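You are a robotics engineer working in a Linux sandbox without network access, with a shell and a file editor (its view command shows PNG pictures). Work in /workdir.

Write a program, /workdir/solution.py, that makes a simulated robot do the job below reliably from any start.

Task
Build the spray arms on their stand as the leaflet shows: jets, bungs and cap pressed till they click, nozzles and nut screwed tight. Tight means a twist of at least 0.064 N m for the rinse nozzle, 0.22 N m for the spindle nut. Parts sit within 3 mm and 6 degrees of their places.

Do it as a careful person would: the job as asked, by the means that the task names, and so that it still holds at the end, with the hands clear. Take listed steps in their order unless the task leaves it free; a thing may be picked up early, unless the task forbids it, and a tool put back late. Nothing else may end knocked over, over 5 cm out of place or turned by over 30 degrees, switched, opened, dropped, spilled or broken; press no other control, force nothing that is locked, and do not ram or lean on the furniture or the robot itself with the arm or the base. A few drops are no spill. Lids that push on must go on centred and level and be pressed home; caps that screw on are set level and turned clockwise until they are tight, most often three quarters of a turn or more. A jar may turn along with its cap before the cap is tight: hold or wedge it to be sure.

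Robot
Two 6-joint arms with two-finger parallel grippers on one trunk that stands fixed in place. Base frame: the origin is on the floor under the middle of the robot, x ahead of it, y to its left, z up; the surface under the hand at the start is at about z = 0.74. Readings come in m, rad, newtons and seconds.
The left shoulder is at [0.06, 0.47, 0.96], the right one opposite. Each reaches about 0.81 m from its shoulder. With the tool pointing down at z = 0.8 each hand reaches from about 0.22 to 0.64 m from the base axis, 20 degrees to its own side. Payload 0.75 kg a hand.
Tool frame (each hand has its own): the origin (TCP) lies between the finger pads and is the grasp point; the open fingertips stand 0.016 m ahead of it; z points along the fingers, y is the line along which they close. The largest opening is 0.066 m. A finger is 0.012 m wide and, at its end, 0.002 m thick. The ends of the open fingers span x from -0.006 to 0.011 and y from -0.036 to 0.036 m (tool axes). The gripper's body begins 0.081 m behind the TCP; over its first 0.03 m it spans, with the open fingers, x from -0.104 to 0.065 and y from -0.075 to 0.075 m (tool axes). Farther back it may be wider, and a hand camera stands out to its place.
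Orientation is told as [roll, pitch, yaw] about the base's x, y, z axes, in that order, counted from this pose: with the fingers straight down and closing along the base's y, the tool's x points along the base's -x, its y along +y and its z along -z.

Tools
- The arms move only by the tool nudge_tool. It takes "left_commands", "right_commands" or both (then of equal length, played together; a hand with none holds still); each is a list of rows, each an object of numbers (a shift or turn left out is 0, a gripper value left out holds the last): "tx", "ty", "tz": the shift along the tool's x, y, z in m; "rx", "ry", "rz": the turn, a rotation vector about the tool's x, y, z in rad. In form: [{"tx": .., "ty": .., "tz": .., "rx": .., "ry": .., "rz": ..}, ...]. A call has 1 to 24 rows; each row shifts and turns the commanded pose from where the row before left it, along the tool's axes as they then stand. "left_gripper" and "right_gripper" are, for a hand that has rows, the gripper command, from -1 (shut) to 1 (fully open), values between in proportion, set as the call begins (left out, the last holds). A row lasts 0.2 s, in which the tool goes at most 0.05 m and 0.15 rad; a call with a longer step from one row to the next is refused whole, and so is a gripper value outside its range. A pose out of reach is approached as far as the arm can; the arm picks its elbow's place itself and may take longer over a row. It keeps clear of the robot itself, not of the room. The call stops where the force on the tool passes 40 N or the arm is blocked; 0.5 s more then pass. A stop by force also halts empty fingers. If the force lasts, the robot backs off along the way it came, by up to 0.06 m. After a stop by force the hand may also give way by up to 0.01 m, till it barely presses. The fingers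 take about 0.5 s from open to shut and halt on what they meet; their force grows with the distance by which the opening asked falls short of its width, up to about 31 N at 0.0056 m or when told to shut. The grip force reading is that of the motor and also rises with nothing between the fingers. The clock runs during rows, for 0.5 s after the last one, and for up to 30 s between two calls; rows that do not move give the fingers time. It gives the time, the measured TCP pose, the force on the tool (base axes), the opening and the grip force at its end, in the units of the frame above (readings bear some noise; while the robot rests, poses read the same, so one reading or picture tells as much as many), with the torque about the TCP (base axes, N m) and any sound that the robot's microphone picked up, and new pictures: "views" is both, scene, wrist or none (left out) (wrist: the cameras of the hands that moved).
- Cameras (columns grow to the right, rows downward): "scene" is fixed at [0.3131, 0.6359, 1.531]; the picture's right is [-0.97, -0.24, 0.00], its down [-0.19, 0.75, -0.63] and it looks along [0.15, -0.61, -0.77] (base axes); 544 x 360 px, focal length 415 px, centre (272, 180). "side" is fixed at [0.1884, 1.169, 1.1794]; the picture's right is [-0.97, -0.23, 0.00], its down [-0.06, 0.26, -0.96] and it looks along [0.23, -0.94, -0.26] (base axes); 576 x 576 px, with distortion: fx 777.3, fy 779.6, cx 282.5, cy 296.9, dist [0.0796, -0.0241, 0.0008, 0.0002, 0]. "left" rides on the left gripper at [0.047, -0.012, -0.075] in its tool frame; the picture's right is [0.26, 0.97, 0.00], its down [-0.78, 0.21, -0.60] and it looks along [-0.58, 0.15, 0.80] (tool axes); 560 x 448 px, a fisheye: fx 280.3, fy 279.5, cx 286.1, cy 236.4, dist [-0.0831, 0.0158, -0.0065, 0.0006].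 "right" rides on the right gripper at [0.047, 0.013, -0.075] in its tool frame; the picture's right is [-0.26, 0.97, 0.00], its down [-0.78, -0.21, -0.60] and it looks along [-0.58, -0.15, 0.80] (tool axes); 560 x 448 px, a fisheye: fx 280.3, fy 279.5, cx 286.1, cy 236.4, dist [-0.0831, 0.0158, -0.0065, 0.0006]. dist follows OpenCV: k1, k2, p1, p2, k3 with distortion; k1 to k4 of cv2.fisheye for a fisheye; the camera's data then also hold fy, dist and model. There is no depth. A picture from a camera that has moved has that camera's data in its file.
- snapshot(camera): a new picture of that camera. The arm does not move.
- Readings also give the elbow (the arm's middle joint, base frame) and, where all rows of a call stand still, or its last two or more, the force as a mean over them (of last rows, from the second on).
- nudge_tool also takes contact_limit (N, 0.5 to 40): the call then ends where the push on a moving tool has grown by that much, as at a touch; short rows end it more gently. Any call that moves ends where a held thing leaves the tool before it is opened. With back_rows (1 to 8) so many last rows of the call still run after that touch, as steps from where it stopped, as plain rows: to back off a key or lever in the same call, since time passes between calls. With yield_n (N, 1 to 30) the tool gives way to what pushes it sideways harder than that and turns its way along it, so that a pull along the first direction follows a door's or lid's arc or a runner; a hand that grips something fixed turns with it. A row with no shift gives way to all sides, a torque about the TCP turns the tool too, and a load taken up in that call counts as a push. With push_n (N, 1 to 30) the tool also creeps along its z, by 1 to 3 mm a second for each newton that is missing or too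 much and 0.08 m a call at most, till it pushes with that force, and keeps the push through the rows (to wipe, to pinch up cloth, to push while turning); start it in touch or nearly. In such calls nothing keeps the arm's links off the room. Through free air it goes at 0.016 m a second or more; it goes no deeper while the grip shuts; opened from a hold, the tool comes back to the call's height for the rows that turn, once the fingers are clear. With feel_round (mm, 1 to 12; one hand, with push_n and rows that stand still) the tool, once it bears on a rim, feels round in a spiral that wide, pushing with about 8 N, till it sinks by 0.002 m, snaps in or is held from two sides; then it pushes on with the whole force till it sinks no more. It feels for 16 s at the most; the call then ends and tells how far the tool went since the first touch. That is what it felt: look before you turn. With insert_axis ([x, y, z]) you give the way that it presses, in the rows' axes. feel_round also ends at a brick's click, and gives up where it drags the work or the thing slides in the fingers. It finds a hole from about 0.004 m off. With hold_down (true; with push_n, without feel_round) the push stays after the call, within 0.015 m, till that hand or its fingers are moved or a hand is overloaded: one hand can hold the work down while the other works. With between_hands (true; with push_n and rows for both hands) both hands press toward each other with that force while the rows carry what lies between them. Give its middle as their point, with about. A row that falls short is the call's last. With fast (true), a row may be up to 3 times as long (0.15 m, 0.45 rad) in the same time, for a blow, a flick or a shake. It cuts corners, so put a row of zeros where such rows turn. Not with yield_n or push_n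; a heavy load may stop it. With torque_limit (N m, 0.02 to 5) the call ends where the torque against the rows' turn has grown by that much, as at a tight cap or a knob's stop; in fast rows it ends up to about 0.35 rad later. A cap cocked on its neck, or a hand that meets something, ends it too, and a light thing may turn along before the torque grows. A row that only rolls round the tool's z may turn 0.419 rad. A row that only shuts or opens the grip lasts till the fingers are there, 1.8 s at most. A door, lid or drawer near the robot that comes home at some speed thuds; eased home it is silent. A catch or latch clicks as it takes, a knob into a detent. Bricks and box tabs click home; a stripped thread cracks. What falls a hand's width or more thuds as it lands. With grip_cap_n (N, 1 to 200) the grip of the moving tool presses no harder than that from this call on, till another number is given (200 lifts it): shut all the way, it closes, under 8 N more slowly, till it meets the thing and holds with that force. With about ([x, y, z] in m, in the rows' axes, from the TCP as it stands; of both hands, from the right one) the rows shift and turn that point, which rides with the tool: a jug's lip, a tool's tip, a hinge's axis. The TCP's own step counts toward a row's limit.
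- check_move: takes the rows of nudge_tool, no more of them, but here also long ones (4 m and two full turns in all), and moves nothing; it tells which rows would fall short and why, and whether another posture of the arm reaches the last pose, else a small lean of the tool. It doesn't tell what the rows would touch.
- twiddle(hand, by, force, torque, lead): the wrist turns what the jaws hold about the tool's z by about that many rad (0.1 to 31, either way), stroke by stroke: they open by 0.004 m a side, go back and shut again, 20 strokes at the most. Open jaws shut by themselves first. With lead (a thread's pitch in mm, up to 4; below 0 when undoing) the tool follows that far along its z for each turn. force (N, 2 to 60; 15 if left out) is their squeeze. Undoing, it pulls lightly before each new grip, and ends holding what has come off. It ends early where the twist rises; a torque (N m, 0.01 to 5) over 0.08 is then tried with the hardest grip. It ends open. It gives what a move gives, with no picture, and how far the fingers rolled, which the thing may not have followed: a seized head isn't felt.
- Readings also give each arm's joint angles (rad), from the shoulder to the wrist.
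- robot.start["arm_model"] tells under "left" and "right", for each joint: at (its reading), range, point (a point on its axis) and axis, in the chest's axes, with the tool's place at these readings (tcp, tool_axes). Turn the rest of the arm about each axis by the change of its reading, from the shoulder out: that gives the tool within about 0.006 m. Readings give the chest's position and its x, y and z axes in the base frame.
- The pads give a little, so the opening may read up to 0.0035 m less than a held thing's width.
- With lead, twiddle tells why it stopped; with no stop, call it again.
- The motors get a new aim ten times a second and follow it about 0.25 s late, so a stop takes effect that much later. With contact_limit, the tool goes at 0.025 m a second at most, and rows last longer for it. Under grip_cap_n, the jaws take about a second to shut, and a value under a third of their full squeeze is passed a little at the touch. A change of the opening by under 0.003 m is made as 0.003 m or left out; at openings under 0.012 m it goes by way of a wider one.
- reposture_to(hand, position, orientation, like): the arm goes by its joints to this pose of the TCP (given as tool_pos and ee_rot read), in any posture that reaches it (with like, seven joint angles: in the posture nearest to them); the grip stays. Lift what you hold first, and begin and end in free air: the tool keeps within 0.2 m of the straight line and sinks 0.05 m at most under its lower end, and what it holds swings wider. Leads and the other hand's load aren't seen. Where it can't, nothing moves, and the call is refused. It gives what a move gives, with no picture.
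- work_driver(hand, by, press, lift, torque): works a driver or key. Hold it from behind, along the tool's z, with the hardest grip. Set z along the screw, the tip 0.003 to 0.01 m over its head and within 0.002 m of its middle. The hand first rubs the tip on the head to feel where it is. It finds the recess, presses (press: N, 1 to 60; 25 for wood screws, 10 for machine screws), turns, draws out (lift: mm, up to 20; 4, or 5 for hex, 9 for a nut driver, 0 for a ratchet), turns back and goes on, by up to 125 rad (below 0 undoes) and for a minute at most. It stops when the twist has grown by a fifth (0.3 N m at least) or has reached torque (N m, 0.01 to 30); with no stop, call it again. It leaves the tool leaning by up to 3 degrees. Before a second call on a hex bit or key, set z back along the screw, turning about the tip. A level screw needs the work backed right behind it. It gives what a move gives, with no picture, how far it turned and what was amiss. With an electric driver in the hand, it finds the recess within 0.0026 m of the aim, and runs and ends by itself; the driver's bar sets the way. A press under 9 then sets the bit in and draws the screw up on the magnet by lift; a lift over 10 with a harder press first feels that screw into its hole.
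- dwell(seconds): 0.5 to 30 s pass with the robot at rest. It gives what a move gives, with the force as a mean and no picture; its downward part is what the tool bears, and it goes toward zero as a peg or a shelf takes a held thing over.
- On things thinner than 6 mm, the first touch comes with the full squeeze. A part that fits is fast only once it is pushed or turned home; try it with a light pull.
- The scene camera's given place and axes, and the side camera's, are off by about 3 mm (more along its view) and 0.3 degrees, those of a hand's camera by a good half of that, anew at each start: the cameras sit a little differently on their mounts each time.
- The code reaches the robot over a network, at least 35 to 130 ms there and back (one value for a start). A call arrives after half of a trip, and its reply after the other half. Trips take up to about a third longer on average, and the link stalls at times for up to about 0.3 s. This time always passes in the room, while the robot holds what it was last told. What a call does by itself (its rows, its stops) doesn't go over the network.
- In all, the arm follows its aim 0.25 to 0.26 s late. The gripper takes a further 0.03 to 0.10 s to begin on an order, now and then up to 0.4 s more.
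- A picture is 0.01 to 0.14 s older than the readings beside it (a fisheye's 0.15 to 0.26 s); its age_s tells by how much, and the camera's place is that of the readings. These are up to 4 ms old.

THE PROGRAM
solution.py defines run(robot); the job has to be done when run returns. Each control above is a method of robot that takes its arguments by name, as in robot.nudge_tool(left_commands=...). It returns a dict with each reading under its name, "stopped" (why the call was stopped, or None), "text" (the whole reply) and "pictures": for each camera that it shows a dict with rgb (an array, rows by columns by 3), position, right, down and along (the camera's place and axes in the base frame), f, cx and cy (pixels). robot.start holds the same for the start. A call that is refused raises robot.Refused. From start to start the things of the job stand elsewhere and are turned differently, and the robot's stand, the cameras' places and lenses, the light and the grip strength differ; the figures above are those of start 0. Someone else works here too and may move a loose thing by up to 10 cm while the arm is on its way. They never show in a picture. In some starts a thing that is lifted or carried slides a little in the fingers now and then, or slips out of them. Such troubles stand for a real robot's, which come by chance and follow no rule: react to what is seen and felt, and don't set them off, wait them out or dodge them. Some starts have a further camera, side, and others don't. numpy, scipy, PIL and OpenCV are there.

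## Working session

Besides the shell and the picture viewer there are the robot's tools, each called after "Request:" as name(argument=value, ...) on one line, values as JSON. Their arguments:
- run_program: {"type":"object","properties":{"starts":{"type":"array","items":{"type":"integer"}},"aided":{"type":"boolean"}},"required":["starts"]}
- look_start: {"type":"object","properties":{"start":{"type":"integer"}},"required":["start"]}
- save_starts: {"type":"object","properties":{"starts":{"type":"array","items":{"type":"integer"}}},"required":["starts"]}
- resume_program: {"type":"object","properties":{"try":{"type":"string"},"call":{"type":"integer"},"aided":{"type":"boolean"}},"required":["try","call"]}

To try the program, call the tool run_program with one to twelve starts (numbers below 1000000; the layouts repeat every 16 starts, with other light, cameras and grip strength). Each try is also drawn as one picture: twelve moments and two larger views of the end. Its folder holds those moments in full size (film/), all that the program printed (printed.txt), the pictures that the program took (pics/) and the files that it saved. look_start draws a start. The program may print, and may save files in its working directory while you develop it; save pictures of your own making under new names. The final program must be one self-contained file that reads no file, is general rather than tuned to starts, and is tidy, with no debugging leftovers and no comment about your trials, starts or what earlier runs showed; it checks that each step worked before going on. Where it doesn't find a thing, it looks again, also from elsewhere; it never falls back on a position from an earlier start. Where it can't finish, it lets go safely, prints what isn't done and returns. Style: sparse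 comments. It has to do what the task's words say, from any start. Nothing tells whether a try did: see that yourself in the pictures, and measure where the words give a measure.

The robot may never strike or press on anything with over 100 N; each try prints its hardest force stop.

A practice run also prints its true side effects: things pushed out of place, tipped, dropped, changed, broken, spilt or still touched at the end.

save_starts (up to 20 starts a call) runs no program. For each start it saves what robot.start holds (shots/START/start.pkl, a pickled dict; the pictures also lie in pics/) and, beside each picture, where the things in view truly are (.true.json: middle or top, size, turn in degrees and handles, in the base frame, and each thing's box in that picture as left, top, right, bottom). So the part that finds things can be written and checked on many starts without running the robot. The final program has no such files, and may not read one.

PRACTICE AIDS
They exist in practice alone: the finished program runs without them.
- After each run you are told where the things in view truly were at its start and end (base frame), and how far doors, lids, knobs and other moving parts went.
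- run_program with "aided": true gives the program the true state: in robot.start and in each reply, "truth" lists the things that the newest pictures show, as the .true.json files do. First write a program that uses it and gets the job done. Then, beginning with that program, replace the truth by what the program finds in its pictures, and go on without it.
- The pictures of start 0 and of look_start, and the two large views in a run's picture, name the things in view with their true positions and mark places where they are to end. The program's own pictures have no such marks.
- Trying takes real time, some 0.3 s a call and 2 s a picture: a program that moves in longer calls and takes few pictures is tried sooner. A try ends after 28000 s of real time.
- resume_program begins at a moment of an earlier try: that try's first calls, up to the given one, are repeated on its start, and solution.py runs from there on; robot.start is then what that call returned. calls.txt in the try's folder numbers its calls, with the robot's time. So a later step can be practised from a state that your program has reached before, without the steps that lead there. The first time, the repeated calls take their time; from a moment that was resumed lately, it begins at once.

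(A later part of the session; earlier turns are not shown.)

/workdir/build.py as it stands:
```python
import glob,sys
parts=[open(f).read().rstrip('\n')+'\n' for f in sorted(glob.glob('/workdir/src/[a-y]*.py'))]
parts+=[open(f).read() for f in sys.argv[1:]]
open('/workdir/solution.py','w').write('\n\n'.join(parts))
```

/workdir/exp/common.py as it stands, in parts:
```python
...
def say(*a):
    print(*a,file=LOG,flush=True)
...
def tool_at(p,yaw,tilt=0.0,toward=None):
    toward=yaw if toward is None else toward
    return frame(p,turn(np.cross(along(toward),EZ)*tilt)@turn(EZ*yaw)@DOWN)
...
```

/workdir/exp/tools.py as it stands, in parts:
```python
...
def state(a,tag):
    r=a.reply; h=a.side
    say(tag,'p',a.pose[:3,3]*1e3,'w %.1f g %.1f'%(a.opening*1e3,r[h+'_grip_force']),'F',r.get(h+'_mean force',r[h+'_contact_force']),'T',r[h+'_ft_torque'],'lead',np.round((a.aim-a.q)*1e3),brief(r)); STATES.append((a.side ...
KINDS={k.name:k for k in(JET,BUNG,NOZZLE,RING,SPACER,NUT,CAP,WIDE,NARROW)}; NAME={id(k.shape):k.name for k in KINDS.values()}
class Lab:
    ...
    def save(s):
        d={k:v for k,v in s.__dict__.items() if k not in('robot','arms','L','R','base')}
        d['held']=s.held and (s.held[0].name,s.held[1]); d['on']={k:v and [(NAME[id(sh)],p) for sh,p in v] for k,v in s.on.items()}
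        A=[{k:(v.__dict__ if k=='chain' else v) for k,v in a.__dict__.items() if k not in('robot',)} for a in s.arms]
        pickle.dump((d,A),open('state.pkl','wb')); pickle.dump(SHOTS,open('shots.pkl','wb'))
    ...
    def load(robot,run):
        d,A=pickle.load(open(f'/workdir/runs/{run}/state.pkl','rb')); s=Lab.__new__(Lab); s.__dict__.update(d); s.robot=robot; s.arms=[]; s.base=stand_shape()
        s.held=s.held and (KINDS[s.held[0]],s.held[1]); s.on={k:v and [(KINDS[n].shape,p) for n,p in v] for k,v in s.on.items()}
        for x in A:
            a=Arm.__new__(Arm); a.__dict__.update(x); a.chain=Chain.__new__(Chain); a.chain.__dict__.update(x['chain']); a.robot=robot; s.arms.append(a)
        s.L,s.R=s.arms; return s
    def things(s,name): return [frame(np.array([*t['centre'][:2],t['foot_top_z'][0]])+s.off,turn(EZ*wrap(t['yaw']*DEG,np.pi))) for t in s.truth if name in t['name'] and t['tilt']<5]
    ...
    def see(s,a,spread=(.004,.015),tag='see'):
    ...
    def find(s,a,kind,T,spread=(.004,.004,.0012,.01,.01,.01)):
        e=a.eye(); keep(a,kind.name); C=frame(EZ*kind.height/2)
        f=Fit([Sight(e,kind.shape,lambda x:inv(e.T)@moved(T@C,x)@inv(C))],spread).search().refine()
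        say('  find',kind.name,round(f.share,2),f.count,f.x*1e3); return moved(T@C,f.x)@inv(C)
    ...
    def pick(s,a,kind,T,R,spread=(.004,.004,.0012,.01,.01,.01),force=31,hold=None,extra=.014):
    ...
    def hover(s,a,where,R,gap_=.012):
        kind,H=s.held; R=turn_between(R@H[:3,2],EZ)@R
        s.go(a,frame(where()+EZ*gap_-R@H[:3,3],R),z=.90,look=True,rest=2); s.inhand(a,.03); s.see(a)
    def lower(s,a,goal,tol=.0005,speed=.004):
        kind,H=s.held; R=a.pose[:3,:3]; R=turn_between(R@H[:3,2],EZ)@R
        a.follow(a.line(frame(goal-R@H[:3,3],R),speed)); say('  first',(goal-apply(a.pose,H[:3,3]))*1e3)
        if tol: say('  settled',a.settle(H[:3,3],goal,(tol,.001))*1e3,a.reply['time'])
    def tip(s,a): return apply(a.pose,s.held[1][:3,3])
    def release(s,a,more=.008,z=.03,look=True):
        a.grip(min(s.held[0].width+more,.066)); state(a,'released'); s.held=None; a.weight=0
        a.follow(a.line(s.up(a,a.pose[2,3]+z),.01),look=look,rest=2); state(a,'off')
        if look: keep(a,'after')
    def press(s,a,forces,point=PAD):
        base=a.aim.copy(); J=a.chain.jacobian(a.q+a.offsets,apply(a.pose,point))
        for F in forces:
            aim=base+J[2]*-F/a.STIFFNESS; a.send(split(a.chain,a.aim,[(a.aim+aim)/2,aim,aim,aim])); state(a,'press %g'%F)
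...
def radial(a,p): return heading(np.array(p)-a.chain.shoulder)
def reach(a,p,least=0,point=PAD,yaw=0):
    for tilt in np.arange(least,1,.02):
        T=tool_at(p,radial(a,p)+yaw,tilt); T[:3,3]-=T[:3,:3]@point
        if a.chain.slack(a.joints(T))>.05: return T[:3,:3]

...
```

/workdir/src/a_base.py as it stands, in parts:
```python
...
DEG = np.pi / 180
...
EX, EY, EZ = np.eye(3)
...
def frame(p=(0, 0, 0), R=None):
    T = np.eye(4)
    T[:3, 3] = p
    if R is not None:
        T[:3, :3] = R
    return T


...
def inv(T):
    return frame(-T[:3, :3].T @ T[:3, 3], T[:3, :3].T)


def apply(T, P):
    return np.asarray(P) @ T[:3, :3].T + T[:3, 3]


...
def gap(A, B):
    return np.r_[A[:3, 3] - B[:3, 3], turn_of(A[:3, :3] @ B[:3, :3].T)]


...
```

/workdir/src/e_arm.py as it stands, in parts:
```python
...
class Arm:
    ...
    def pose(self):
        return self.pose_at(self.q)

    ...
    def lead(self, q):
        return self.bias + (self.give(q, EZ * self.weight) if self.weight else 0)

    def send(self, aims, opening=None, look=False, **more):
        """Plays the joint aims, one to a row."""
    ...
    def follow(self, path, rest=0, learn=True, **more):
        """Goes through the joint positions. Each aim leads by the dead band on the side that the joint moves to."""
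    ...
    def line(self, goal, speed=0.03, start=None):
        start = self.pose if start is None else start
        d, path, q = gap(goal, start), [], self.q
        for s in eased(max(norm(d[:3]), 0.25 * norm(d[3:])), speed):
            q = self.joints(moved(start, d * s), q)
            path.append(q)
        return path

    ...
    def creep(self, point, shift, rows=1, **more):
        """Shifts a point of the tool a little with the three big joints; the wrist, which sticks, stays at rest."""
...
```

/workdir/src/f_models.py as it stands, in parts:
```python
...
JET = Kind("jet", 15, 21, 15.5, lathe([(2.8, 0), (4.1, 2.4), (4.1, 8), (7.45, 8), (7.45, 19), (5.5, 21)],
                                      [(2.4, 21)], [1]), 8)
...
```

Request:
run_program(starts=[0,9], aided=true)

```text
start 0: the program ran to its end; ended at 94 s after 56 calls; force stops 0; side effects: sa wash is still touched; picture: runs/010_start0/film.png
truly, at the start (base frame, m): spindle stand middle [0.46, -0.044, 0.801], turned -90.0 degrees; wide wash arm middle [0.446, 0.291, 0.753], turned 0.0 degrees; narrow rinse arm middle [0.44, -0.387, 0.751], turned 0.0 degrees; bearing ring middle [0.44, -0.268, 0.755], turned 90.0 degrees; bearing ring middle [0.44, -0.322, 0.755], turned 90.0 degrees; spacer sleeve middle [0.366, -0.335, 0.754], turned 13.0 degrees; wash jet middle [0.333, 0.218, 0.751], turned -66.0 degrees; wash jet middle [0.371, 0.179, 0.756], turned 90.0 degrees; wash jet middle [0.4, 0.249, 0.751], turned -153.0 degrees; wash jet middle [0.421, 0.179, 0.756], turned 90.0 degrees; wash jet middle [0.45, 0.223, 0.751], turned -123.0 degrees; wash jet middle [0.471, 0.179, 0.756], turned 90.0 degrees; end bung middle [0.508, 0.24, 0.754], turned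 -103.0 degrees; end bung middle [0.524, 0.112, 0.75], turned 56.0 degrees; rinse nozzle middle [0.284, -0.188, 0.75], turned 81.0 degrees; rinse nozzle middle [0.385, -0.449, 0.749], turned -178.0 degrees
truly, at the end (base frame, m): spindle stand middle [0.371, -0.013, 0.801], turned -93.0 degrees; wide wash arm middle [0.371, -0.014, 0.836], turned -92.0 degrees; narrow rinse arm middle [0.44, -0.387, 0.751], turned 0.0 degrees; bearing ring middle [0.371, -0.014, 0.768], turned 102.0 degrees; bearing ring middle [0.44, -0.322, 0.755], turned 90.0 degrees; spacer sleeve middle [0.366, -0.335, 0.754], turned 13.0 degrees; wash jet middle [0.336, 0.216, 0.752], turned -32.0 degrees; wash jet middle [0.371, 0.179, 0.756], turned 90.0 degrees; wash jet middle [0.4, 0.245, 0.752], turned -84.0 degrees; wash jet middle [0.421, 0.179, 0.756], turned 90.0 degrees; wash jet middle [0.451, 0.22, 0.752], turned -72.0 degrees; wash jet middle [0.471, 0.179, 0.756], turned 90.0 degrees; end bung middle [0.508, 0.24, 0.754], turned -103.0 degrees; end bung middle [0.524, 0.112, 0.75], turned 56.0 degrees; rinse nozzle middle [0.284, -0.188, 0.75], turned 81.0 degrees; rinse nozzle middle [0.385, -0.449, 0.749], turned -178.0 degrees

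start 9: the program ran to its end; ended at 95 s after 59 calls; force stops 1, the hardest at 40 N; side effects: sa wash is still touched; picture: runs/010_start9/film.png
truly, at the start (base frame, m): spindle stand middle [0.493, -0.007, 0.801], turned 9.0 degrees; wide wash arm middle [0.44, 0.332, 0.753], turned 0.0 degrees; narrow rinse arm middle [0.434, -0.34, 0.751], turned -1.0 degrees; bearing ring middle [0.435, -0.221, 0.755], turned 89.0 degrees; bearing ring middle [0.435, -0.275, 0.755], turned 89.0 degrees; spacer sleeve middle [0.504, -0.165, 0.75], turned -171.0 degrees; wash jet middle [0.467, 0.394, 0.747], turned 14.0 degrees; wash jet middle [0.365, 0.22, 0.756], turned 90.0 degrees; wash jet middle [0.415, 0.265, 0.756], turned 90.0 degrees; wash jet middle [0.415, 0.22, 0.756], turned 90.0 degrees; wash jet middle [0.463, 0.292, 0.751], turned 8.0 degrees; wash jet middle [0.465, 0.22, 0.756], turned 90.0 degrees; end bung middle [0.52, 0.265, 0.756], turned 90.0 degrees; end bung middle [0.527, 0.193, 0.754], turned -164.0 degrees; rinse nozzle middle [0.401, -0.421, 0.75], turned 157.0 degrees; rinse nozzle middle [0.395, -0.161, 0.75], turned -148.0 degrees
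truly, at the end (base frame, m): spindle stand middle [0.362, -0.004, 0.801], turned 7.0 degrees; wide wash arm middle [0.365, -0.006, 0.87], turned 6.0 degrees; narrow rinse arm middle [0.434, -0.34, 0.751], turned -1.0 degrees; bearing ring middle [0.362, -0.004, 0.768], turned 102.0 degrees; bearing ring middle [0.435, -0.275, 0.755], turned 89.0 degrees; spacer sleeve middle [0.504, -0.165, 0.75], turned -171.0 degrees; wash jet middle [0.467, 0.394, 0.747], turned 14.0 degrees; wash jet middle [0.365, 0.22, 0.756], turned 90.0 degrees; wash jet middle [0.415, 0.265, 0.756], turned 90.0 degrees; wash jet middle [0.415, 0.22, 0.756], turned 90.0 degrees; wash jet middle [0.465, 0.29, 0.752], turned -46.0 degrees; wash jet middle [0.465, 0.22, 0.756], turned 90.0 degrees; end bung middle [0.52, 0.265, 0.756], turned 90.0 degrees; end bung middle [0.527, 0.193, 0.754], turned -164.0 degrees; rinse nozzle middle [0.401, -0.421, 0.75], turned 157.0 degrees; rinse nozzle middle [0.395, -0.161, 0.75], turned -148.0 degrees
```

```bash
cd /workdir && for s in 0 9; do cat runs/010_start$s/log.txt | cut -c1-200; done
```

```text
  see 0.9 476 [ 0.99 -0.39  1.43  0.83 -1.16  5.36  0.    0.    0.    0.    0.    0.  ]
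cradle p [367.32 -40.36 802.76] w 11.8 g 30.9 F [-2.07, -3.5, 0.74] T [0.26, -0.3, -0.02] lead [ 4.  7. -1.  1. -2.  5.] time: 12.0
haul 25 2 F 8 p [365.07 -39.48 802.85] w 12.2 g 31.1 F [15.8, -0.7, -2.4] T [-0.1, 0.12, 0.1] lead [ 99. -38.  10.  34.   5.  23.] time: 13.2
haul 25 15 F 11 p [351.77 -32.68 802.93] w 12.2 g 31.0 F [13.1, -2.5, -4.5] T [-0.25, -0.15, -0.15] lead [101. -36.   9.  42.   1. -16.] time: 14.4
haul 25 14 F 13 p [338.82 -26.87 803.38] w 11.8 g 31.2 F [16.2, -2.8, -2.7] T [-0.22, -0.12, -0.19] lead [114. -36.  12.  47.  -4. -24.] time: 15.7
haul 25 18 F 14 p [322.09 -20.39 803.54] w 12.2 g 30.8 F [13.5, -3.9, -3.4] T [-0.05, -0.48, -0.37] lead [117. -31.   4.  46.   0. -28.] time: 17.1
haul 25 16 F 14 p [306.74 -14.27 803.93] w 12.2 g 31.0 F [16.6, 2.2, -5.9] T [-0.26, 0.11, -0.27] lead [121. -31.   4.  42.   2. -23.] time: 18.3
haul 25 15 F 14 p [292.23  -9.55 804.25] w 12.2 g 30.8 F [14.1, -2.4, -6.5] T [0.21, -0.24, -0.29] lead [122. -32.   8.  44.  -3. -22.] time: 19.5
haul 17 14 F 14 p [278.33  -5.66 804.42] w 12.2 g 30.5 F [14.5, -1.5, 0.5] T [-0.37, -0.31, -0.32] lead [107. -28.   4.  39.  -2. -26.] time: 20.7
relaxed p [278.22  -6.   804.61] w 11.8 g 31.6 F [2.1, 4.5, 1.8] T [-0.3, 0.09, -0.17] lead [  2. -12.  -3.   4.   3.  -6.] time: 21.9
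  see 0.91 484 [ 1.49 -1.6   1.23  0.74 -0.24 39.54  0.    0.    0.    0.    0.    0.  ]
  see 0.91 484 [-0.07 -0.16  1.22  0.73 -0.3  -0.01  0.    0.    0.    0.    0.    0.  ]
stand [ 0.37 -0.01] -92.57206975645923
  find ring 0.92 66 [-0.97 -1.2  -1.72  0.46 -0.07 -0.  ]
  first [-0.03 -2.66 -0.85]
  settled [-0.23  0.46 -0.43]
gripped p [ 439.18 -265.8   764.52] w 30.8 g 30.9 F [1.85, 0.74, -0.33] T [0.03, -0.09, 0.05] lead [  2. -16.   5.  -9.  -1.   6.] time: 36.6
lifted p [ 439.01 -264.5   793.93] w 30.8 g 31.2 F [1.15, 0.22, -2.18] T [0.03, -0.1, -0.01] lead [ -1. -21.  -0.  -4.   0.  -2.] time: 38.6
  held ring 0.75 43 [ -0.55  -0.22   0.18   2.78 -27.64   0.03] sd [ 0.19  0.12  0.43 13.14 16.52 15.  ]
  held ring 0.82 46 [ 0.1   0.05 -0.08 -1.01  6.88 -0.01] sd [ 0.22  0.13  0.46 12.63 15.01 15.  ]
  see 0.87 365 [ 0.32  0.35  2.04 -2.2   2.52  0.82  0.    0.    0.    0.    0.    0.  ]
  first [ 0.01 -0.13 -1.15]
  settled [0.12 0.76 0.42] 49.7
  first [-1.35 -0.57 -2.14]
  settled [0.86 0.99 1.3 ] 56.9
ring in p [368.31 -11.17 849.28] w 30.8 g 30.8 F [-0.9, -0.4, -0.5] T [-0.1, 0.06, -0.01] lead [-3.  5. -9.  5.  6. -3.] time: 56.9
  first [-0.52 -0.44 -3.63]
ring past p [369.67  -9.76 842.22] w 30.8 g 30.5 F [-4.5, -6.7, 5.4] T [-0.08, 0.04, 0.0] lead [-2. 10. -0.  6. -8. -6.] time: 58.3
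  first [-0.18  0.62  1.55]
released p [369.14 -11.18 795.44] w 39.9 g 0.1 F [-2.18, -2.8, 0.7] T [0.09, -0.08, 0.01] lead [-1.  3.  4.  5. -0. -3.] time: 61.6
off p [368.51 -13.04 878.73] w 39.9 g 0.0 F [0.7, 0.68, -2.02] T [0.06, -0.04, 0.03] lead [  0. -26.  -6.   1.   1.   4.] time: 64.6
  see 0.88 447 [ 0.47  0.58  1.74 -2.21  1.34 -0.61  0.    0.    0.    0.    0.    0.  ]
  find ring 0.76 55 [  0.33   0.41   1.45  -0.38 -15.2   -0.01]
tilt 0.0
  find wide arm 0.96 187 [-2.4   1.35 -2.14 -0.81  0.48  6.79]
  first [ 1.94  2.92 -0.02]
  settled [-0.73 -0.    0.23]
gripped p [445.58 293.75 762.9 ] w 31.5 g 30.6 F [0.27, -0.35, -0.4] T [0.07, -0.04, -0.02] lead [  5. -15.  -3.  20.  -3. -11.] time: 76.4
lifted p [444.94 292.87 789.59] w 31.5 g 31.2 F [-0.12, -0.05, -5.02] T [-0.05, -0.09, -0.03] lead [ -1. -33.  -2.  17.  -3. -14.] time: 78.4
  held wide arm 0.95 164 [-0.12  0.02  0.17  5.24 -3.02 -6.28] sd [ 0.14  0.07  0.18 10.77  1.54  0.68]
  held wide arm 0.91 157 [-0.02  0.   -0.01  4.57  0.75 -0.19] sd [ 0.14  0.07  0.16 10.89  1.57  0.71]
  see 0.87 237 [-0.05  0.21  0.79 -0.46  3.03  0.07  0.    0.    0.    0.    0.    0.  ]
  wide gap [ 1.56 -2.04  2.9  -6.45 -5.03  6.56]
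wide p [369.07 -17.78 888.06] w 31.5 g 31.0 F [1.0, -2.1, -2.2] T [0.03, 0.03, -0.03] lead [ -0. -11.  21.   4. -13.  -3.] time: 85.9
  settled [ 0.41 -0.23  1.12]
wide p [367.15 -15.8  883.99] w 31.5 g 30.9 F [4.4, -6.1, -1.7] T [0.01, 0.02, 0.0] lead [ -0. -31.  20.  -1. -14.  -1.] time: 87.5
  wide gap [ 0.65 -1.43  3.71 -4.73 -6.17  1.19]
wide p [368.2  -17.19 861.86] w 31.5 g 30.7 F [-2.4, 3.5, -2.2] T [-0.04, -0.04, -0.03] lead [  3.  -4.  13.  -4. -11.   1.] time: 89.3
  settled [-0.12  0.48  0.26]
wide p [367.78 -16.32 857.88] w 31.5 g 31.3 F [-3.1, 4.6, -1.6] T [0.06, 0.03, -0.02] lead [ 3. -2. -8. -2. -7.  3.] time: 91.8
wide step p [367.53 -16.27 846.16] w 31.9 g 31.1 F [0.49, -0.39, -1.09] T [0.04, 0.05, -0.04] lead [ 2.  1.  2. -1. -4.  3.] time: 93.6
  gap [-0.41 -0.57 86.01 -5.2  -2.24  3.81]
  see 0.85 346 [ 0.21 -0.99 -0.17  2.89  1.15 16.9   0.    0.    0.    0.    0.    0.  ]
cradle p [412.34 -26.69 771.73] w 12.1 g 28.1 F [-0.76, -1.22, 3.98] T [0.0, -0.07, -0.04] lead [-3.  1. 12. -4. -9. -4.] time: 12.6
haul 25 8 F 8 p [403.7  -30.5  772.48] w 12.1 g 27.9 F [16.0, 8.4, -7.2] T [-0.29, 0.28, 0.28] lead [ 83. -29.  12.  25.  18.  22.] time: 13.8
haul 25 13 F 11 p [391.17 -31.01 772.51] w 12.1 g 28.2 F [14.8, 4.3, -6.2] T [-0.14, -0.18, 0.12] lead [ 95. -33.  24.  28.   4.  13.] time: 15.0
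haul 25 13 F 12 p [377.65 -30.76 772.9 ] w 12.1 g 28.2 F [16.0, 3.5, -5.7] T [0.21, -0.07, -0.08] lead [106. -31.  24.  35.   3.   5.] time: 16.2
haul 25 16 F 14 p [361.67 -29.61 773.06] w 12.1 g 28.0 F [16.3, 1.0, -2.9] T [0.2, -0.21, -0.14] lead [113. -24.  12.  40.  13.  -5.] time: 17.6
haul 25 15 F 14 p [346.59 -27.49 773.22] w 12.1 g 27.9 F [18.9, 2.1, 1.2] T [-0.15, -0.25, -0.16] lead [115. -29.  24.  38.   1.  -9.] time: 18.8
haul 25 14 F 14 p [332.24 -25.79 773.77] w 12.1 g 28.6 F [16.7, 2.0, -0.3] T [0.15, -0.17, -0.17] lead [117. -27.  21.  39.   2.  -8.] time: 20.0
haul 25 13 F 14 p [319.18 -24.79 773.9 ] w 12.1 g 28.5 F [18.8, 3.0, 1.0] T [-0.13, -0.05, -0.07] lead [119. -25.  17.  42.   4. -12.] time: 21.2
haul 25 15 F 14 p [304.63 -22.05 774.14] w 12.1 g 28.5 F [16.0, -0.9, 1.4] T [-0.3, -0.21, -0.23] lead [116. -26.  20.  42.   0. -18.] time: 22.4
haul 25 12 F 14 p [293.08 -21.36 774.52] w 12.1 g 28.0 F [18.3, -0.4, 0.9] T [-0.05, -0.08, -0.16] lead [121. -22.  13.  42.   9. -13.] time: 23.6
haul 17 11 F 14 p [282.31 -18.46 774.77] w 12.1 g 28.3 F [15.6, -2.1, 0.7] T [0.02, -0.25, -0.26] lead [108. -22.  14.  39.   1. -25.] time: 24.8
haul 6 1 F 14 p [281.03 -18.35 774.69] w 12.1 g 27.6 F [15.9, 5.5, -4.9] T [-0.06, -0.16, -0.25] lead [ 93. -19.  18.  33.   6. -27.] time: 26.0
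relaxed p [281.36 -18.42 774.65] w 12.1 g 28.0 F [3.7, 6.0, -5.1] T [-0.02, 0.09, -0.05] lead [  2. -18.   7.   3.   3.  -5.] time: 27.2
  see 0.86 374 [ 0.53  0.8  -0.44  0.14  0.73 34.48  0.    0.    0.    0.    0.    0.  ]
  see 0.86 374 [ 0.14  0.   -0.41  0.02  0.81 -0.08  0.    0.    0.    0.    0.    0.  ]
stand [ 0.37 -0.01] 6.061045560153759
  find ring 0.85 61 [-4.58 -0.85 -1.27 -0.58 -0.73  0.  ]
  first [ 0.76 -3.04 -1.28]
  settled [0.65 0.41 0.74]
gripped p [ 440.68 -230.59  764.54] w 30.8 g 28.3 F [0.21, 0.07, -0.63] T [-0.01, 0.09, -0.02] lead [ -3. -20.  -2. -12.  -6.   4.] time: 41.5
lifted p [ 439.45 -231.34  792.5 ] w 30.8 g 28.3 F [-0.07, -0.03, -2.6] T [0.03, -0.04, 0.02] lead [ -1. -24.   0.  -6.  -4.   2.] time: 43.6
  held ring 0.72 39 [ -0.23  -0.1    0.85   0.79 -25.5    0.  ] sd [ 0.22  0.12  0.48 13.77 17.21 15.  ]
  held ring 0.66 37 [-0.42 -0.22  0.91 -1.59  4.31 -0.03] sd [ 0.26  0.15  0.57 13.63 16.83 15.  ]
  see 0.84 366 [ 1.01  0.55  0.61 -2.9   3.19  1.2   0.    0.    0.    0.    0.    0.  ]
  first [-1.04  0.58  4.01]
  settled [ 0.11 -0.35  0.66] 51.8
  first [-0.6  -1.01 -1.69]
  settled [1.02 1.1  3.08] 58.6
ring in p [371.28 -12.87 849.46] w 30.8 g 28.4 F [4.4, 7.5, -1.1] T [-0.04, 0.07, 0.01] lead [ -1. -28.  11.  -2.  -4.   3.] time: 58.6
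  first [-0.52 -0.21 -1.94]
ring past p [372.75 -11.56 842.49] w 30.8 g 27.2 F [0.2, 0.0, 1.6] T [-0.1, 0.08, -0.01] lead [  1.  -1.  21.  -4. -17.   5.] time: 59.8
  first [ 0.34 -0.48 -1.11]
released p [371.64 -11.56 800.77] w 39.8 g 0.1 F [1.0, 1.16, 1.02] T [-0.05, 0.03, 0.02] lead [-1.  2. 10. -1. -7.  0.] time: 62.8
off p [371.41 -13.16 886.59] w 39.8 g 0.1 F [-0.08, -0.29, -1.94] T [0.1, -0.06, 0.0] lead [ -0. -24.  -5.  -3.   1.   2.] time: 65.8
  see 0.79 421 [ 0.85  0.62  0.13 -2.16  2.99  0.12  0.    0.    0.    0.    0.    0.  ]
  find ring 0.49 36 [-0.31  0.66  1.34 -1.1  -6.88 -0.  ]
tilt 0.0
  find wide arm 0.97 194 [  4.99   1.13   0.25  -0.33  -4.64 -13.62]
  first [ 0.44  2.89 -0.21]
  settled [-0.38 -0.26  0.41]
gripped p [455.82 323.43 764.75] w 32.0 g 28.5 F [2.59, -1.02, -0.43] T [0.02, 0.05, 0.0] lead [  4. -17.   4.  11.   0.  -8.] time: 77.6
lifted p [456.04 322.14 794.73] w 32.0 g 27.8 F [0.52, -0.19, -4.51] T [-0.01, -0.11, -0.03] lead [  1. -22. -11.  11.   8.  -8.] time: 79.6
  held wide arm 0.97 173 [-0.29  0.1   0.42  6.23 -3.01  0.04] sd [ 0.12  0.07  0.16 10.52  1.5   0.66]
  held wide arm 0.92 165 [-0.03 -0.01 -0.02  6.6   0.65  0.18] sd [ 0.11  0.07  0.16 10.89  1.7   0.73]
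  see 0.9 250 [0.67 0.24 1.57 4.48 3.8  1.76 0.   0.   0.   0.   0.   0.  ]
  wide gap [ 2.1  -1.07  5.72 -7.07 -8.49 -0.99]
wide p [376.   -14.73 890.22] w 32.0 g 27.5 F [-0.6, 1.3, -1.2] T [0.02, -0.05, 0.01] lead [-3. -3. 14. -3. -9. -3.] time: 86.3
  settled [ 0.32 -0.01  2.06]
wide p [373.72 -13.84 882.43] w 32.0 g 27.6 F [4.1, -7.8, -2.2] T [0.03, 0.05, 0.03] lead [  3. -29.  -5.  -2.   6.   1.] time: 91.6
  wide gap [  2.28  -1.59  22.73 -12.08 -12.6   -8.55]
wide p [376.2  -15.29 880.25] w 32.0 g 27.5 F [-6.6, 10.5, 19.0] T [0.36, 0.34, -0.05] lead [  0.  14.  46.  -3. -47.  -7.] time: 93.4
the left arm was stopped: stopped in row 1 (left hand): the force on the tool passed its limit at 40 N (the readings are from after the stop); the commanded pose is now the measured one
```

```bash
cd /workdir && cat >> exp/tools.py <<'E'
def feel(s,a,push,wide=4,rows=2,**k):
    R=a.pose[:3,:3]; t0=a.reply['time']
    if wide: k['feel_round']=wide
    try: a.send([a.aim]*rows,push_n=push,insert_axis=(R.T@-EZ).tolist(),**k)
    except Trouble as e: say(e)
    a.aim=a.q+a.lead(a.q); a.lean=np.zeros(6); state(a,'feel %.1fs'%(a.reply['time']-t0)); say('   keys',{k:v for k,v in a.reply.items() if not k.startswith(('left','right','chest','text','truth','pictures'))})
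def sink(s,a,dz,rows=2):
    a.creep(s.held[1][:3,3],-EZ*dz,rows)
E
cat > exp/e5.py <<'E'
def run(robot):
    s=Lab.load(robot,'010_start9'); L,R=s.arms; F=s.frames[0]; H=s.held[1]
    g=lambda tag:(state(L,tag),say('  gap',gap(L.pose@H,F)*1e3))
    try:
        L.send([L.aim]*2); g('begin')
        feel(s,L,8); g('after feel')
        for k in range(3):
            z=gap(L.pose@H,F)[2]
            if z<.036: break
            L.follow(L.line(F@frame((0,0,max(z-.035,.028)))@inv(H),.006),learn=False) if z<.086 else feel(s,L,8,3)
            g('down')
        feel(s,L,5,0,5); g('seat')
        s.release(L,z=.1); s.on['wide']=[]; s.see(L); say('wide at',gap(s.frames[1],s.frames[0])*1e3)
        srcs=s.things('jet')
        for src,x,off,mode in zip(srcs,(-.072,.072,-.104,.104),((0,0,0),(.002,.0015,0),(0,0,0),(-.002,.002,0)),('own','feel','push','feel')):
            hole=lambda:apply(s.stand,(x,0,.05)); Rm=reach(L,hole()+EZ*.01); tilt=np.arccos(-Rm[2,2]); say('tilt',tilt/DEG,mode)
            s.pick(L,JET,src,tool_at((0,0,0),radial(L,src[:3,3]),tilt)[:3,:3])
            s.hover(L,hole,Rm); h=apply(s.frames[1],(x,0,.018)); tip=lambda:say('  tip',(s.tip(L)-h)*1e3)
            if mode=='feel':
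                s.lower(L,h+EZ*.003+off,0); tip(); feel(s,L,22); tip()
            else:
                s.lower(L,h+EZ*.003)
                for k in range(2): sink(s,L,.004); tip(); state(L,'in')
                if mode=='own': s.press(L,(4,8,12,16,20,24,0),s.held[1][:3,3])
                else: feel(s,L,22,0,10)
                tip()
            s.release(L); s.see(L); s.find(L,JET,s.frames[1]@frame((x,0,.012)),(.0005,.0005,.003,.03,.03,.01)); s.on['wide'].append((JET.shape,(x,0,.010)))
    except Trouble as e: say(e)
    finally: s.save()
E
sed -i 's/brief(r)); STATES/brief(r)[:600]); STATES/' exp/tools.py; python3 build.py exp/common.py exp/tools.py exp/e5.py
```

```text
(no output)
```

Request:
resume_program(try="010_start9", call=59, aided=true)

```text
start 9: the program ran to its end; ended at 261 s after 78 calls; force stops 1, the hardest at 40 N; side effects: none; picture: runs/011_start9/film.png
truly, at the start (base frame, m): spindle stand middle [0.493, -0.007, 0.801], turned 9.0 degrees; wide wash arm middle [0.44, 0.332, 0.753], turned 0.0 degrees; narrow rinse arm middle [0.434, -0.34, 0.751], turned -1.0 degrees; bearing ring middle [0.435, -0.221, 0.755], turned 89.0 degrees; bearing ring middle [0.435, -0.275, 0.755], turned 89.0 degrees; spacer sleeve middle [0.504, -0.165, 0.75], turned -171.0 degrees; wash jet middle [0.467, 0.394, 0.747], turned 14.0 degrees; wash jet middle [0.365, 0.22, 0.756], turned 90.0 degrees; wash jet middle [0.415, 0.265, 0.756], turned 90.0 degrees; wash jet middle [0.415, 0.22, 0.756], turned 90.0 degrees; wash jet middle [0.463, 0.292, 0.751], turned 8.0 degrees; wash jet middle [0.465, 0.22, 0.756], turned 90.0 degrees; end bung middle [0.52, 0.265, 0.756], turned 90.0 degrees; end bung middle [0.527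, 0.193, 0.754], turned -164.0 degrees; rinse nozzle middle [0.401, -0.421, 0.75], turned 157.0 degrees; rinse nozzle middle [0.395, -0.161, 0.75], turned -148.0 degrees
truly, at the end (base frame, m): spindle stand middle [0.35, 0.071, 0.801], turned 1.0 degrees; wide wash arm middle [0.35, 0.071, 0.781], turned 1.0 degrees; narrow rinse arm middle [0.434, -0.34, 0.751], turned -1.0 degrees; bearing ring middle [0.35, 0.071, 0.768], turned 96.0 degrees; bearing ring middle [0.435, -0.275, 0.755], turned 89.0 degrees; spacer sleeve middle [0.504, -0.165, 0.75], turned -171.0 degrees; wash jet middle [0.467, 0.398, 0.747], turned 7.0 degrees; wash jet middle [0.283, -0.013, 0.758], turned 66.0 degrees; wash jet middle [0.436, -0.033, 0.755], turned 73.0 degrees; wash jet middle [0.255, -0.055, 0.75], turned 59.0 degrees; wash jet middle [0.465, 0.295, 0.752], turned -46.0 degrees; wash jet middle [0.465, -0.043, 0.75], turned 74.0 degrees; end bung middle [0.518, 0.271, 0.756], turned 90.0 degrees; end bung middle [0.525, 0.199, 0.754], turned -164.0 degrees; rinse nozzle middle [0.401, -0.421, 0.75], turned 157.0 degrees; rinse nozzle middle [0.395, -0.161, 0.75], turned -148.0 degrees
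```

```bash
cd /workdir && cat runs/011_start9/log.txt | cut -c1-520
```

```text
begin p [377.08 -15.42 878.68] w 32.0 g 27.8 F [-1.38, 1.8, 1.31] T [0.04, 0.01, -0.02] lead [ -1. -14.   3.   4.  -7.  -4.] time: 95.6 | stops so far: 1, the hardest at 40 N
  gap [  2.69  -1.12 119.17  -5.47  -8.15 -14.03]
feel 11.4s p [373.48 -11.93 806.  ] w 32.0 g 27.8 F [-1.52, 1.2, 2.55] T [0.03, -0.01, 0.0] lead [ -1. -14.   2.   4.  -5.  -4.] time: 107.0 | the left tool went since the first touch: [-0.0032, 0.0025, -0.0723] | stops so far: 1, the hardest at 40 N
   keys {'stopped': None, 'time': 107.0, 'the left tool went since the first touch': [-0.0032, 0.0025, -0.0723], 'stops so far': '1, the hardest at 40 N'}
after feel p [373.48 -11.93 806.  ] w 32.0 g 27.8 F [-1.52, 1.2, 2.55] T [0.03, -0.01, 0.0] lead [ -1. -14.   2.   4.  -5.  -4.] time: 107.0 | the left tool went since the first touch: [-0.0032, 0.0025, -0.0723] | stops so far: 1, the hardest at 40 N
  gap [ -0.77   2.1   46.48 -19.31 -15.1  -22.01]
down p [374.67 -13.15 789.5 ] w 32.0 g 28.3 F [-7.1, 8.6, 10.4] T [-0.21, -0.08, -0.02] lead [ -1.   5. -12.  -2.  -0.  -6.] time: 108.4 | stops so far: 1, the hardest at 40 N
  gap [ 0.17  1.24 30.    0.97 -2.37  0.94]
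feel 1.6s p [374.83 -13.13 789.41] w 32.0 g 28.0 F [-4.33, 5.55, 5.46] T [-0.11, -0.21, -0.06] lead [ -1. -14.   2.   4.  -5.  -4.] time: 110.0 | stops so far: 1, the hardest at 40 N
   keys {'stopped': None, 'time': 110.0, 'stops so far': '1, the hardest at 40 N'}
seat p [374.83 -13.13 789.41] w 32.0 g 28.0 F [-4.33, 5.55, 5.46] T [-0.11, -0.21, -0.06] lead [ -1. -14.   2.   4.  -5.  -4.] time: 110.0 | stops so far: 1, the hardest at 40 N
  gap [ 0.28  1.33 29.92  4.   -0.14 -0.19]
released p [377.    -9.63 785.97] w 39.8 g 0.0 F [-3.05, 4.65, 1.14] T [-0.06, -0.01, 0.0] lead [ -8. -22.   7.   6. -13.   0.] time: 111.0 | stops so far: 1, the hardest at 40 N
off p [377.65  -4.93 862.51] w 39.8 g 0.1 F [1.4, -1.97, -1.65] T [-0.02, -0.04, -0.02] lead [ -8. -60.  21.   5. -16.   1.] time: 114.3 | stops so far: 1, the hardest at 40 N
  see 0.87 477 [ 1.46 -0.88  1.58  2.31  6.24 -0.94  0.07 -0.17  2.11  0.    0.    0.  ]
wide at [-0.1  -0.09 30.   -0.01  0.    2.11]
tilt 0.0 own
  find jet 0.89 64 [ 3.97  3.44 -0.37 -4.38 -0.46 -0.  ]
  first [ 6.23 -6.25  8.82]
  settled [-0.36 -0.13  0.4 ]
gripped p [380.04 211.   771.72] w 13.7 g 27.5 F [0.83, -0.25, -0.57] T [0.1, 0.03, 0.01] lead [ -6. -38.   4.   4. -21.   8.] time: 124.4 | stops so far: 1, the hardest at 40 N
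lifted p [375.39 214.53 793.32] w 13.7 g 28.3 F [0.52, -0.02, -2.05] T [-0.01, -0.07, 0.01] lead [ -4. -36.  -2.   3.  -8.   4.] time: 126.4 | stops so far: 1, the hardest at 40 N
  held jet 0.81 34 [ 0.73 -0.01  0.95 -0.88 22.93  0.01] sd [ 0.4   0.14  0.79 12.92 17.15 15.  ]
  held jet 0.88 37 [-0.47  0.12  0.74 -0.35 -1.92  0.  ] sd [ 0.38  0.14  0.73 13.26 14.02 15.  ]
  see 0.18 71 [ 3.96  8.9   1.74  4.45 -3.32 13.92 -0.06 -0.01  0.95  0.    0.    0.  ]
  first [-3.22 -2.96  7.05]
  settled [-1.21 -2.71  5.61] 137.8
  tip [  1.21   5.45 -10.86]
in p [297.6  -29.45 802.28] w 13.7 g 27.9 F [-2.2, 2.1, 1.1] T [0.07, 0.0, 0.02] lead [-10. -13.  -2.   8. -11.  -2.] time: 138.8 | stops so far: 1, the hardest at 40 N
  tip [  1.76   4.39 -16.42]
in p [298.26 -30.74 796.69] w 13.7 g 28.1 F [-1.8, 5.0, 0.1] T [-0.06, -0.06, 0.03] lead [-11. -25.  17.   8. -22.  -2.] time: 139.8 | stops so far: 1, the hardest at 40 N
press 4 p [297.97 -30.17 793.5 ] w 13.7 g 28.5 F [-0.51, 1.29, 0.47] T [0.0, -0.02, -0.01] lead [-11. -21.  18.   8. -17.  -2.] time: 141.2 | stops so far: 1, the hardest at 40 N
press 8 p [296.67 -27.74 787.55] w 13.7 g 28.5 F [-0.31, 1.05, 1.03] T [0.03, 0.03, 0.02] lead [-10. -22.  20.   8. -18.  -2.] time: 142.6 | stops so far: 1, the hardest at 40 N
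press 12 p [295.65 -25.59 783.1 ] w 13.7 g 27.9 F [0.28, -0.21, 0.8] T [0.03, 0.0, 0.01] lead [-10. -20.  22.   8. -20.  -0.] time: 144.0 | stops so far: 1, the hardest at 40 N
press 16 p [294.41 -22.57 776.51] w 13.7 g 28.8 F [0.03, -0.48, 1.33] T [0.04, 0.08, 0.01] lead [-10. -19.  17.   8. -14.  -0.] time: 145.4 | stops so far: 1, the hardest at 40 N
press 20 p [293.26 -19.83 771.48] w 13.7 g 28.0 F [-0.92, 1.44, 2.73] T [-0.06, -0.05, 0.0] lead [-10. -18.  17.   7. -16.  -0.] time: 146.8 | stops so far: 1, the hardest at 40 N
press 24 p [293.28 -19.59 771.24] w 13.7 g 28.7 F [1.5, -2.12, 12.88] T [0.09, 0.07, 0.05] lead [-11.  -9.  19.   7. -14.  -0.] time: 148.2 | stops so far: 1, the hardest at 40 N
press 0 p [296.41 -27.12 782.67] w 13.7 g 28.6 F [0.84, -2.16, -1.66] T [0.04, 0.06, 0.01] lead [-10. -48.  12.   8. -15.  -2.] time: 149.6 | stops so far: 1, the hardest at 40 N
  tip [ -0.33   8.51 -30.34]
released p [296.91 -27.07 782.4 ] w 23.8 g 0.1 F [3.16, -5.72, -1.92] T [0.07, 0.03, 0.02] lead [-10. -46.   7.   6.  -9.  -0.] time: 150.4 | stops so far: 1, the hardest at 40 N
off p [295.1  -23.49 803.42] w 23.8 g 0.1 F [0.08, -0.52, -1.86] T [-0.08, -0.07, -0.02] lead [ -8. -49.   8.   7. -17.  -2.] time: 152.4 | stops so far: 1, the hardest at 40 N
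  see 0.22 81 [ 0.1   8.71 -5.46 37.51  4.9  11.   -0.04 -0.08 11.18  0.    0.    0.  ]
  find jet 0.0 0 [ 0.    0.   -0.01 -0.04  0.1  -0.  ]
tilt 11.459155902616498 feel
  find jet 0.94 67 [ 3.5   4.15 -0.06 -3.43 -1.22  0.  ]
  first [ 2.8  -0.77  0.13]
  settled [-0.71 -0.19  0.2 ]
gripped p [428.22 258.67 772.  ] w 13.7 g 27.6 F [-1.78, 0.86, 0.81] T [-0.03, -0.12, -0.04] lead [ -3. -12.  -3.  -0. -15.   5.] time: 162.3 | stops so far: 1, the hardest at 40 N
lifted p [425.94 259.7  800.19] w 13.7 g 28.5 F [0.36, -0.22, -2.27] T [-0.03, -0.05, 0.01] lead [ -3. -37.  -3.  -4. -11.   8.] time: 164.3 | stops so far: 1, the hardest at 40 N
  held jet 0.94 47 [-0.06  0.02 -0.21 -0.56 10.03  0.12] sd [ 0.35  0.12  0.65 10.92 11.66 14.85]
  held jet 0.9 45 [-0.35  0.12  0.68  3.53  2.02 -0.76] sd [ 0.38  0.14  0.7  10.82 12.03 14.83]
  see 0.2 69 [ 0.13 13.66 -0.91 20.7   7.62 13.32  0.01 -0.22 -8.13  0.    0.    0.  ]
  first [ 0.   -4.4  10.05]
  tip [ 2.    5.9  -7.05]
feel 20.2s p [441.62 -44.7  771.53] w 13.7 g 28.2 F [-0.78, 0.68, 7.59] T [0.02, -0.08, -0.02] lead [ -8. -33.  11.   1. -18.   0.] time: 192.7 | left hand out of reach, approached as far as the arm can: row 2 (row 2: joint 2 at its end (1 is at the shoulder); short by 0.0 m and 0.0 rad) | the left tool went since the first touch: [0.0002, 0.0012, 0.0] | stops so far: 1, the hardest at 40 N
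   keys {'stopped': None, 'time': 192.7, 'the left tool went since the first touch': [0.0002, 0.0012, 0.0], 'stops so far': '1, the hardest at 40 N'}
  tip [  3.64   7.1  -45.07]
released p [438.86 -43.48 763.41] w 23.8 g 0.0 F [-0.52, 2.09, 6.58] T [0.04, 0.13, 0.01] lead [ -7. -45.  10.   6. -18.  -2.] time: 193.7 | stops so far: 1, the hardest at 40 N
off p [432.39 -38.04 768.78] w 23.8 g 0.0 F [1.33, -1.11, -1.93] T [-0.05, -0.06, -0.01] lead [ -5. -82.   5.   4. -20.  11.] time: 195.7 | stops so far: 1, the hardest at 40 N
  see 0.26 38 [ -6.01  -1.27   6.17 -28.45  -2.33   8.98  -0.    -0.04   2.07   0.     0.     0.  ]
  find jet 0.03 2 [-0.16  0.16 -9.01 -3.19 -2.85 -0.01]
tilt 0.0 push
  find jet 0.94 67 [ 2.64  4.22 -0.29 -3.29  1.35  0.  ]
  first [10.47 -3.03  6.38]
  settled [0.38 0.05 0.62]
gripped p [428.53 212.1  772.59] w 13.7 g 27.4 F [0.18, -0.34, -0.51] T [-0.01, -0.01, -0.02] lead [  6. -51. -25.  -9.  -8.  32.] time: 205.5 | stops so far: 1, the hardest at 40 N
lifted p [419.85 216.11 794.31] w 13.7 g 28.1 F [1.11, -0.92, -2.71] T [-0.05, -0.04, 0.01] lead [  5. -52. -29.  -7.   4.  33.] time: 207.5 | stops so far: 1, the hardest at 40 N
  held jet 0.83 34 [ 0.84 -0.26  0.75 -4.69 12.41  0.07] sd [ 0.43  0.15  0.84 13.51 18.87 15.  ]
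  held jet 0.85 35 [-0.26  0.09  0.43 -2.39  4.59  0.05] sd [ 0.45  0.17  0.89 13.92 15.46 15.  ]
  see 0.37 141 [  4.61   0.36  -3.32  -6.17 -20.21  31.52   0.01  -0.73  -4.11   0.     0.     0.  ]
  first [ 4.39 -1.62 13.17]
  settled [1.15 0.01 0.82] 219.5
  tip [-0.89 -1.51 -6.82]
in p [260.88 -63.12 809.88] w 13.7 g 27.6 F [-1.9, 5.1, 0.6] T [0.09, 0.03, -0.02] lead [  0. -54.  20.  17. -28.  16.] time: 220.5 | stops so far: 1, the hardest at 40 N
  tip [-0.22 -2.74 -9.44]
in p [261.5  -64.22 807.28] w 13.7 g 27.9 F [-1.5, 4.3, 0.4] T [-0.07, -0.05, -0.02] lead [ -0. -49.  14.  17. -18.  14.] time: 221.6 | stops so far: 1, the hardest at 40 N
feel 2.6s p [264.81 -65.05 763.14] w 13.7 g 28.2 F [-0.78, 1.42, 4.13] T [0.17, 0.11, 0.04] lead [ -3. -48.   9.   5. -11.  12.] time: 224.2 | stops so far: 1, the hardest at 40 N
   keys {'stopped': None, 'time': 224.2, 'stops so far': '1, the hardest at 40 N'}
  tip [  3.23  -3.98 -53.63]
released p [263.71 -65.98 755.63] w 23.4 g 0.2 F [-0.65, -0.98, 8.81] T [0.11, -0.06, -0.02] lead [ -1. -58.   2.   6.  12.   9.] time: 225.2 | stops so far: 1, the hardest at 40 N
off p [263.28 -60.48 761.69] w 23.8 g 0.0 F [2.32, -9.09, -4.87] T [-0.07, 0.02, -0.01] lead [  -2. -100.    1.    2.    9.    9.] time: 227.2 | stops so far: 1, the hardest at 40 N
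  see 0.42 90 [ -2.76   6.19  -3.43  -7.75 -16.97  12.73  -0.    -0.     2.09   0.     0.     0.  ]
  find jet 0.23 17 [ 0.62  0.28  5.07 -0.79 20.86  0.02]
tilt 21.772396214971298 feel
  find jet 0.96 80 [ 0.54  5.35 -0.19 -3.84 -2.03  0.  ]
  first [  4.19 -10.36   3.55]
  settled [-1.03  0.74 -0.8 ]
gripped p [474.42 214.59 773.24] w 13.7 g 28.2 F [0.33, -0.65, -0.39] T [0.0, 0.08, 0.01] lead [ -0. -74. -19. -96.  10.  92.] time: 241.6 | stops so far: 1, the hardest at 40 N
lifted p [471.67 221.33 793.56] w 13.7 g 28.1 F [2.61, -1.76, -2.23] T [-0.04, -0.06, 0.02] lead [ -1. -74. -21. -71.  23.  71.] time: 243.6 | stops so far: 1, the hardest at 40 N
  held jet 0.9 45 [-1.82 -0.11  0.07 -2.12 13.61  0.91] sd [ 0.38  0.12  0.7  10.4  11.92 14.31]
  held jet 0.84 42 [-0.65  0.18  1.41 -2.77 12.92  1.31] sd [ 0.39  0.13  0.72 10.81 12.99 14.31]
  see 0.21 57 [ 4.16 -5.69 -5.83 15.32 -6.19 18.21 -0.03  0.03  1.58  0.    0.    0.  ]
  first [ 2.31 -9.72 24.49]
  tip [ -4.31  11.72 -21.49]
the left arm was stopped: stopped in row 2 (left hand): it sank and bears again, or is held from two sides; the commanded pose is now the measured one
feel 6.4s p [470.85 -51.14 764.73] w 13.7 g 28.3 F [0.51, -0.63, 4.41] T [0.05, 0.1, 0.02] lead [ -4. -62.   1.  -5.   4.  22.] time: 257.5 | the left tool went since the first touch: [0.0118, -0.0037, -0.0081] | stops so far: 1, the hardest at 40 N | stopped in row 2 (left hand): it sank and bears again, or is held from two sides; the commanded pose is now the measured one
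   keys {'stopped': 'stopped in row 2 (left hand): it sank and bears again, or is held from two sides; the commanded pose is now the measured one', 'time': 257.5, 'the left tool went since the first touch': [0.0118, -0.0037, -0.0081], 'stops so far': '1, the hardest at 40 N', 'stopped in row 2 (left hand)': 'it sank and bears again, or is held from two sides; the commanded pose is now the measured one'}
  tip [ 11.57   3.54 -56.54]
released p [470.2  -51.43 764.66] w 23.8 g 0.0 F [2.21, -2.56, -0.05] T [0.03, -0.01, -0.02] lead [ -4. -62.   1.  -1.   3.  20.] time: 258.5 | stops so far: 1, the hardest at 40 N
off p [467.97 -50.54 788.36] w 23.8 g 0.0 F [1.65, -2.32, -2.12] T [-0.01, -0.07, -0.02] lead [ -4. -83.  -1.  -1.   2.  18.] time: 260.5 | stops so far: 1, the hardest at 40 N
  see 0.31 52 [  3.8    1.69  -7.84  13.48   6.33  -1.21   0.04  -0.12 -15.03   0.     0.     0.  ]
  find jet 0.39 15 [ 0.2   0.17  2.22 -5.79  1.41 -0.01]
```

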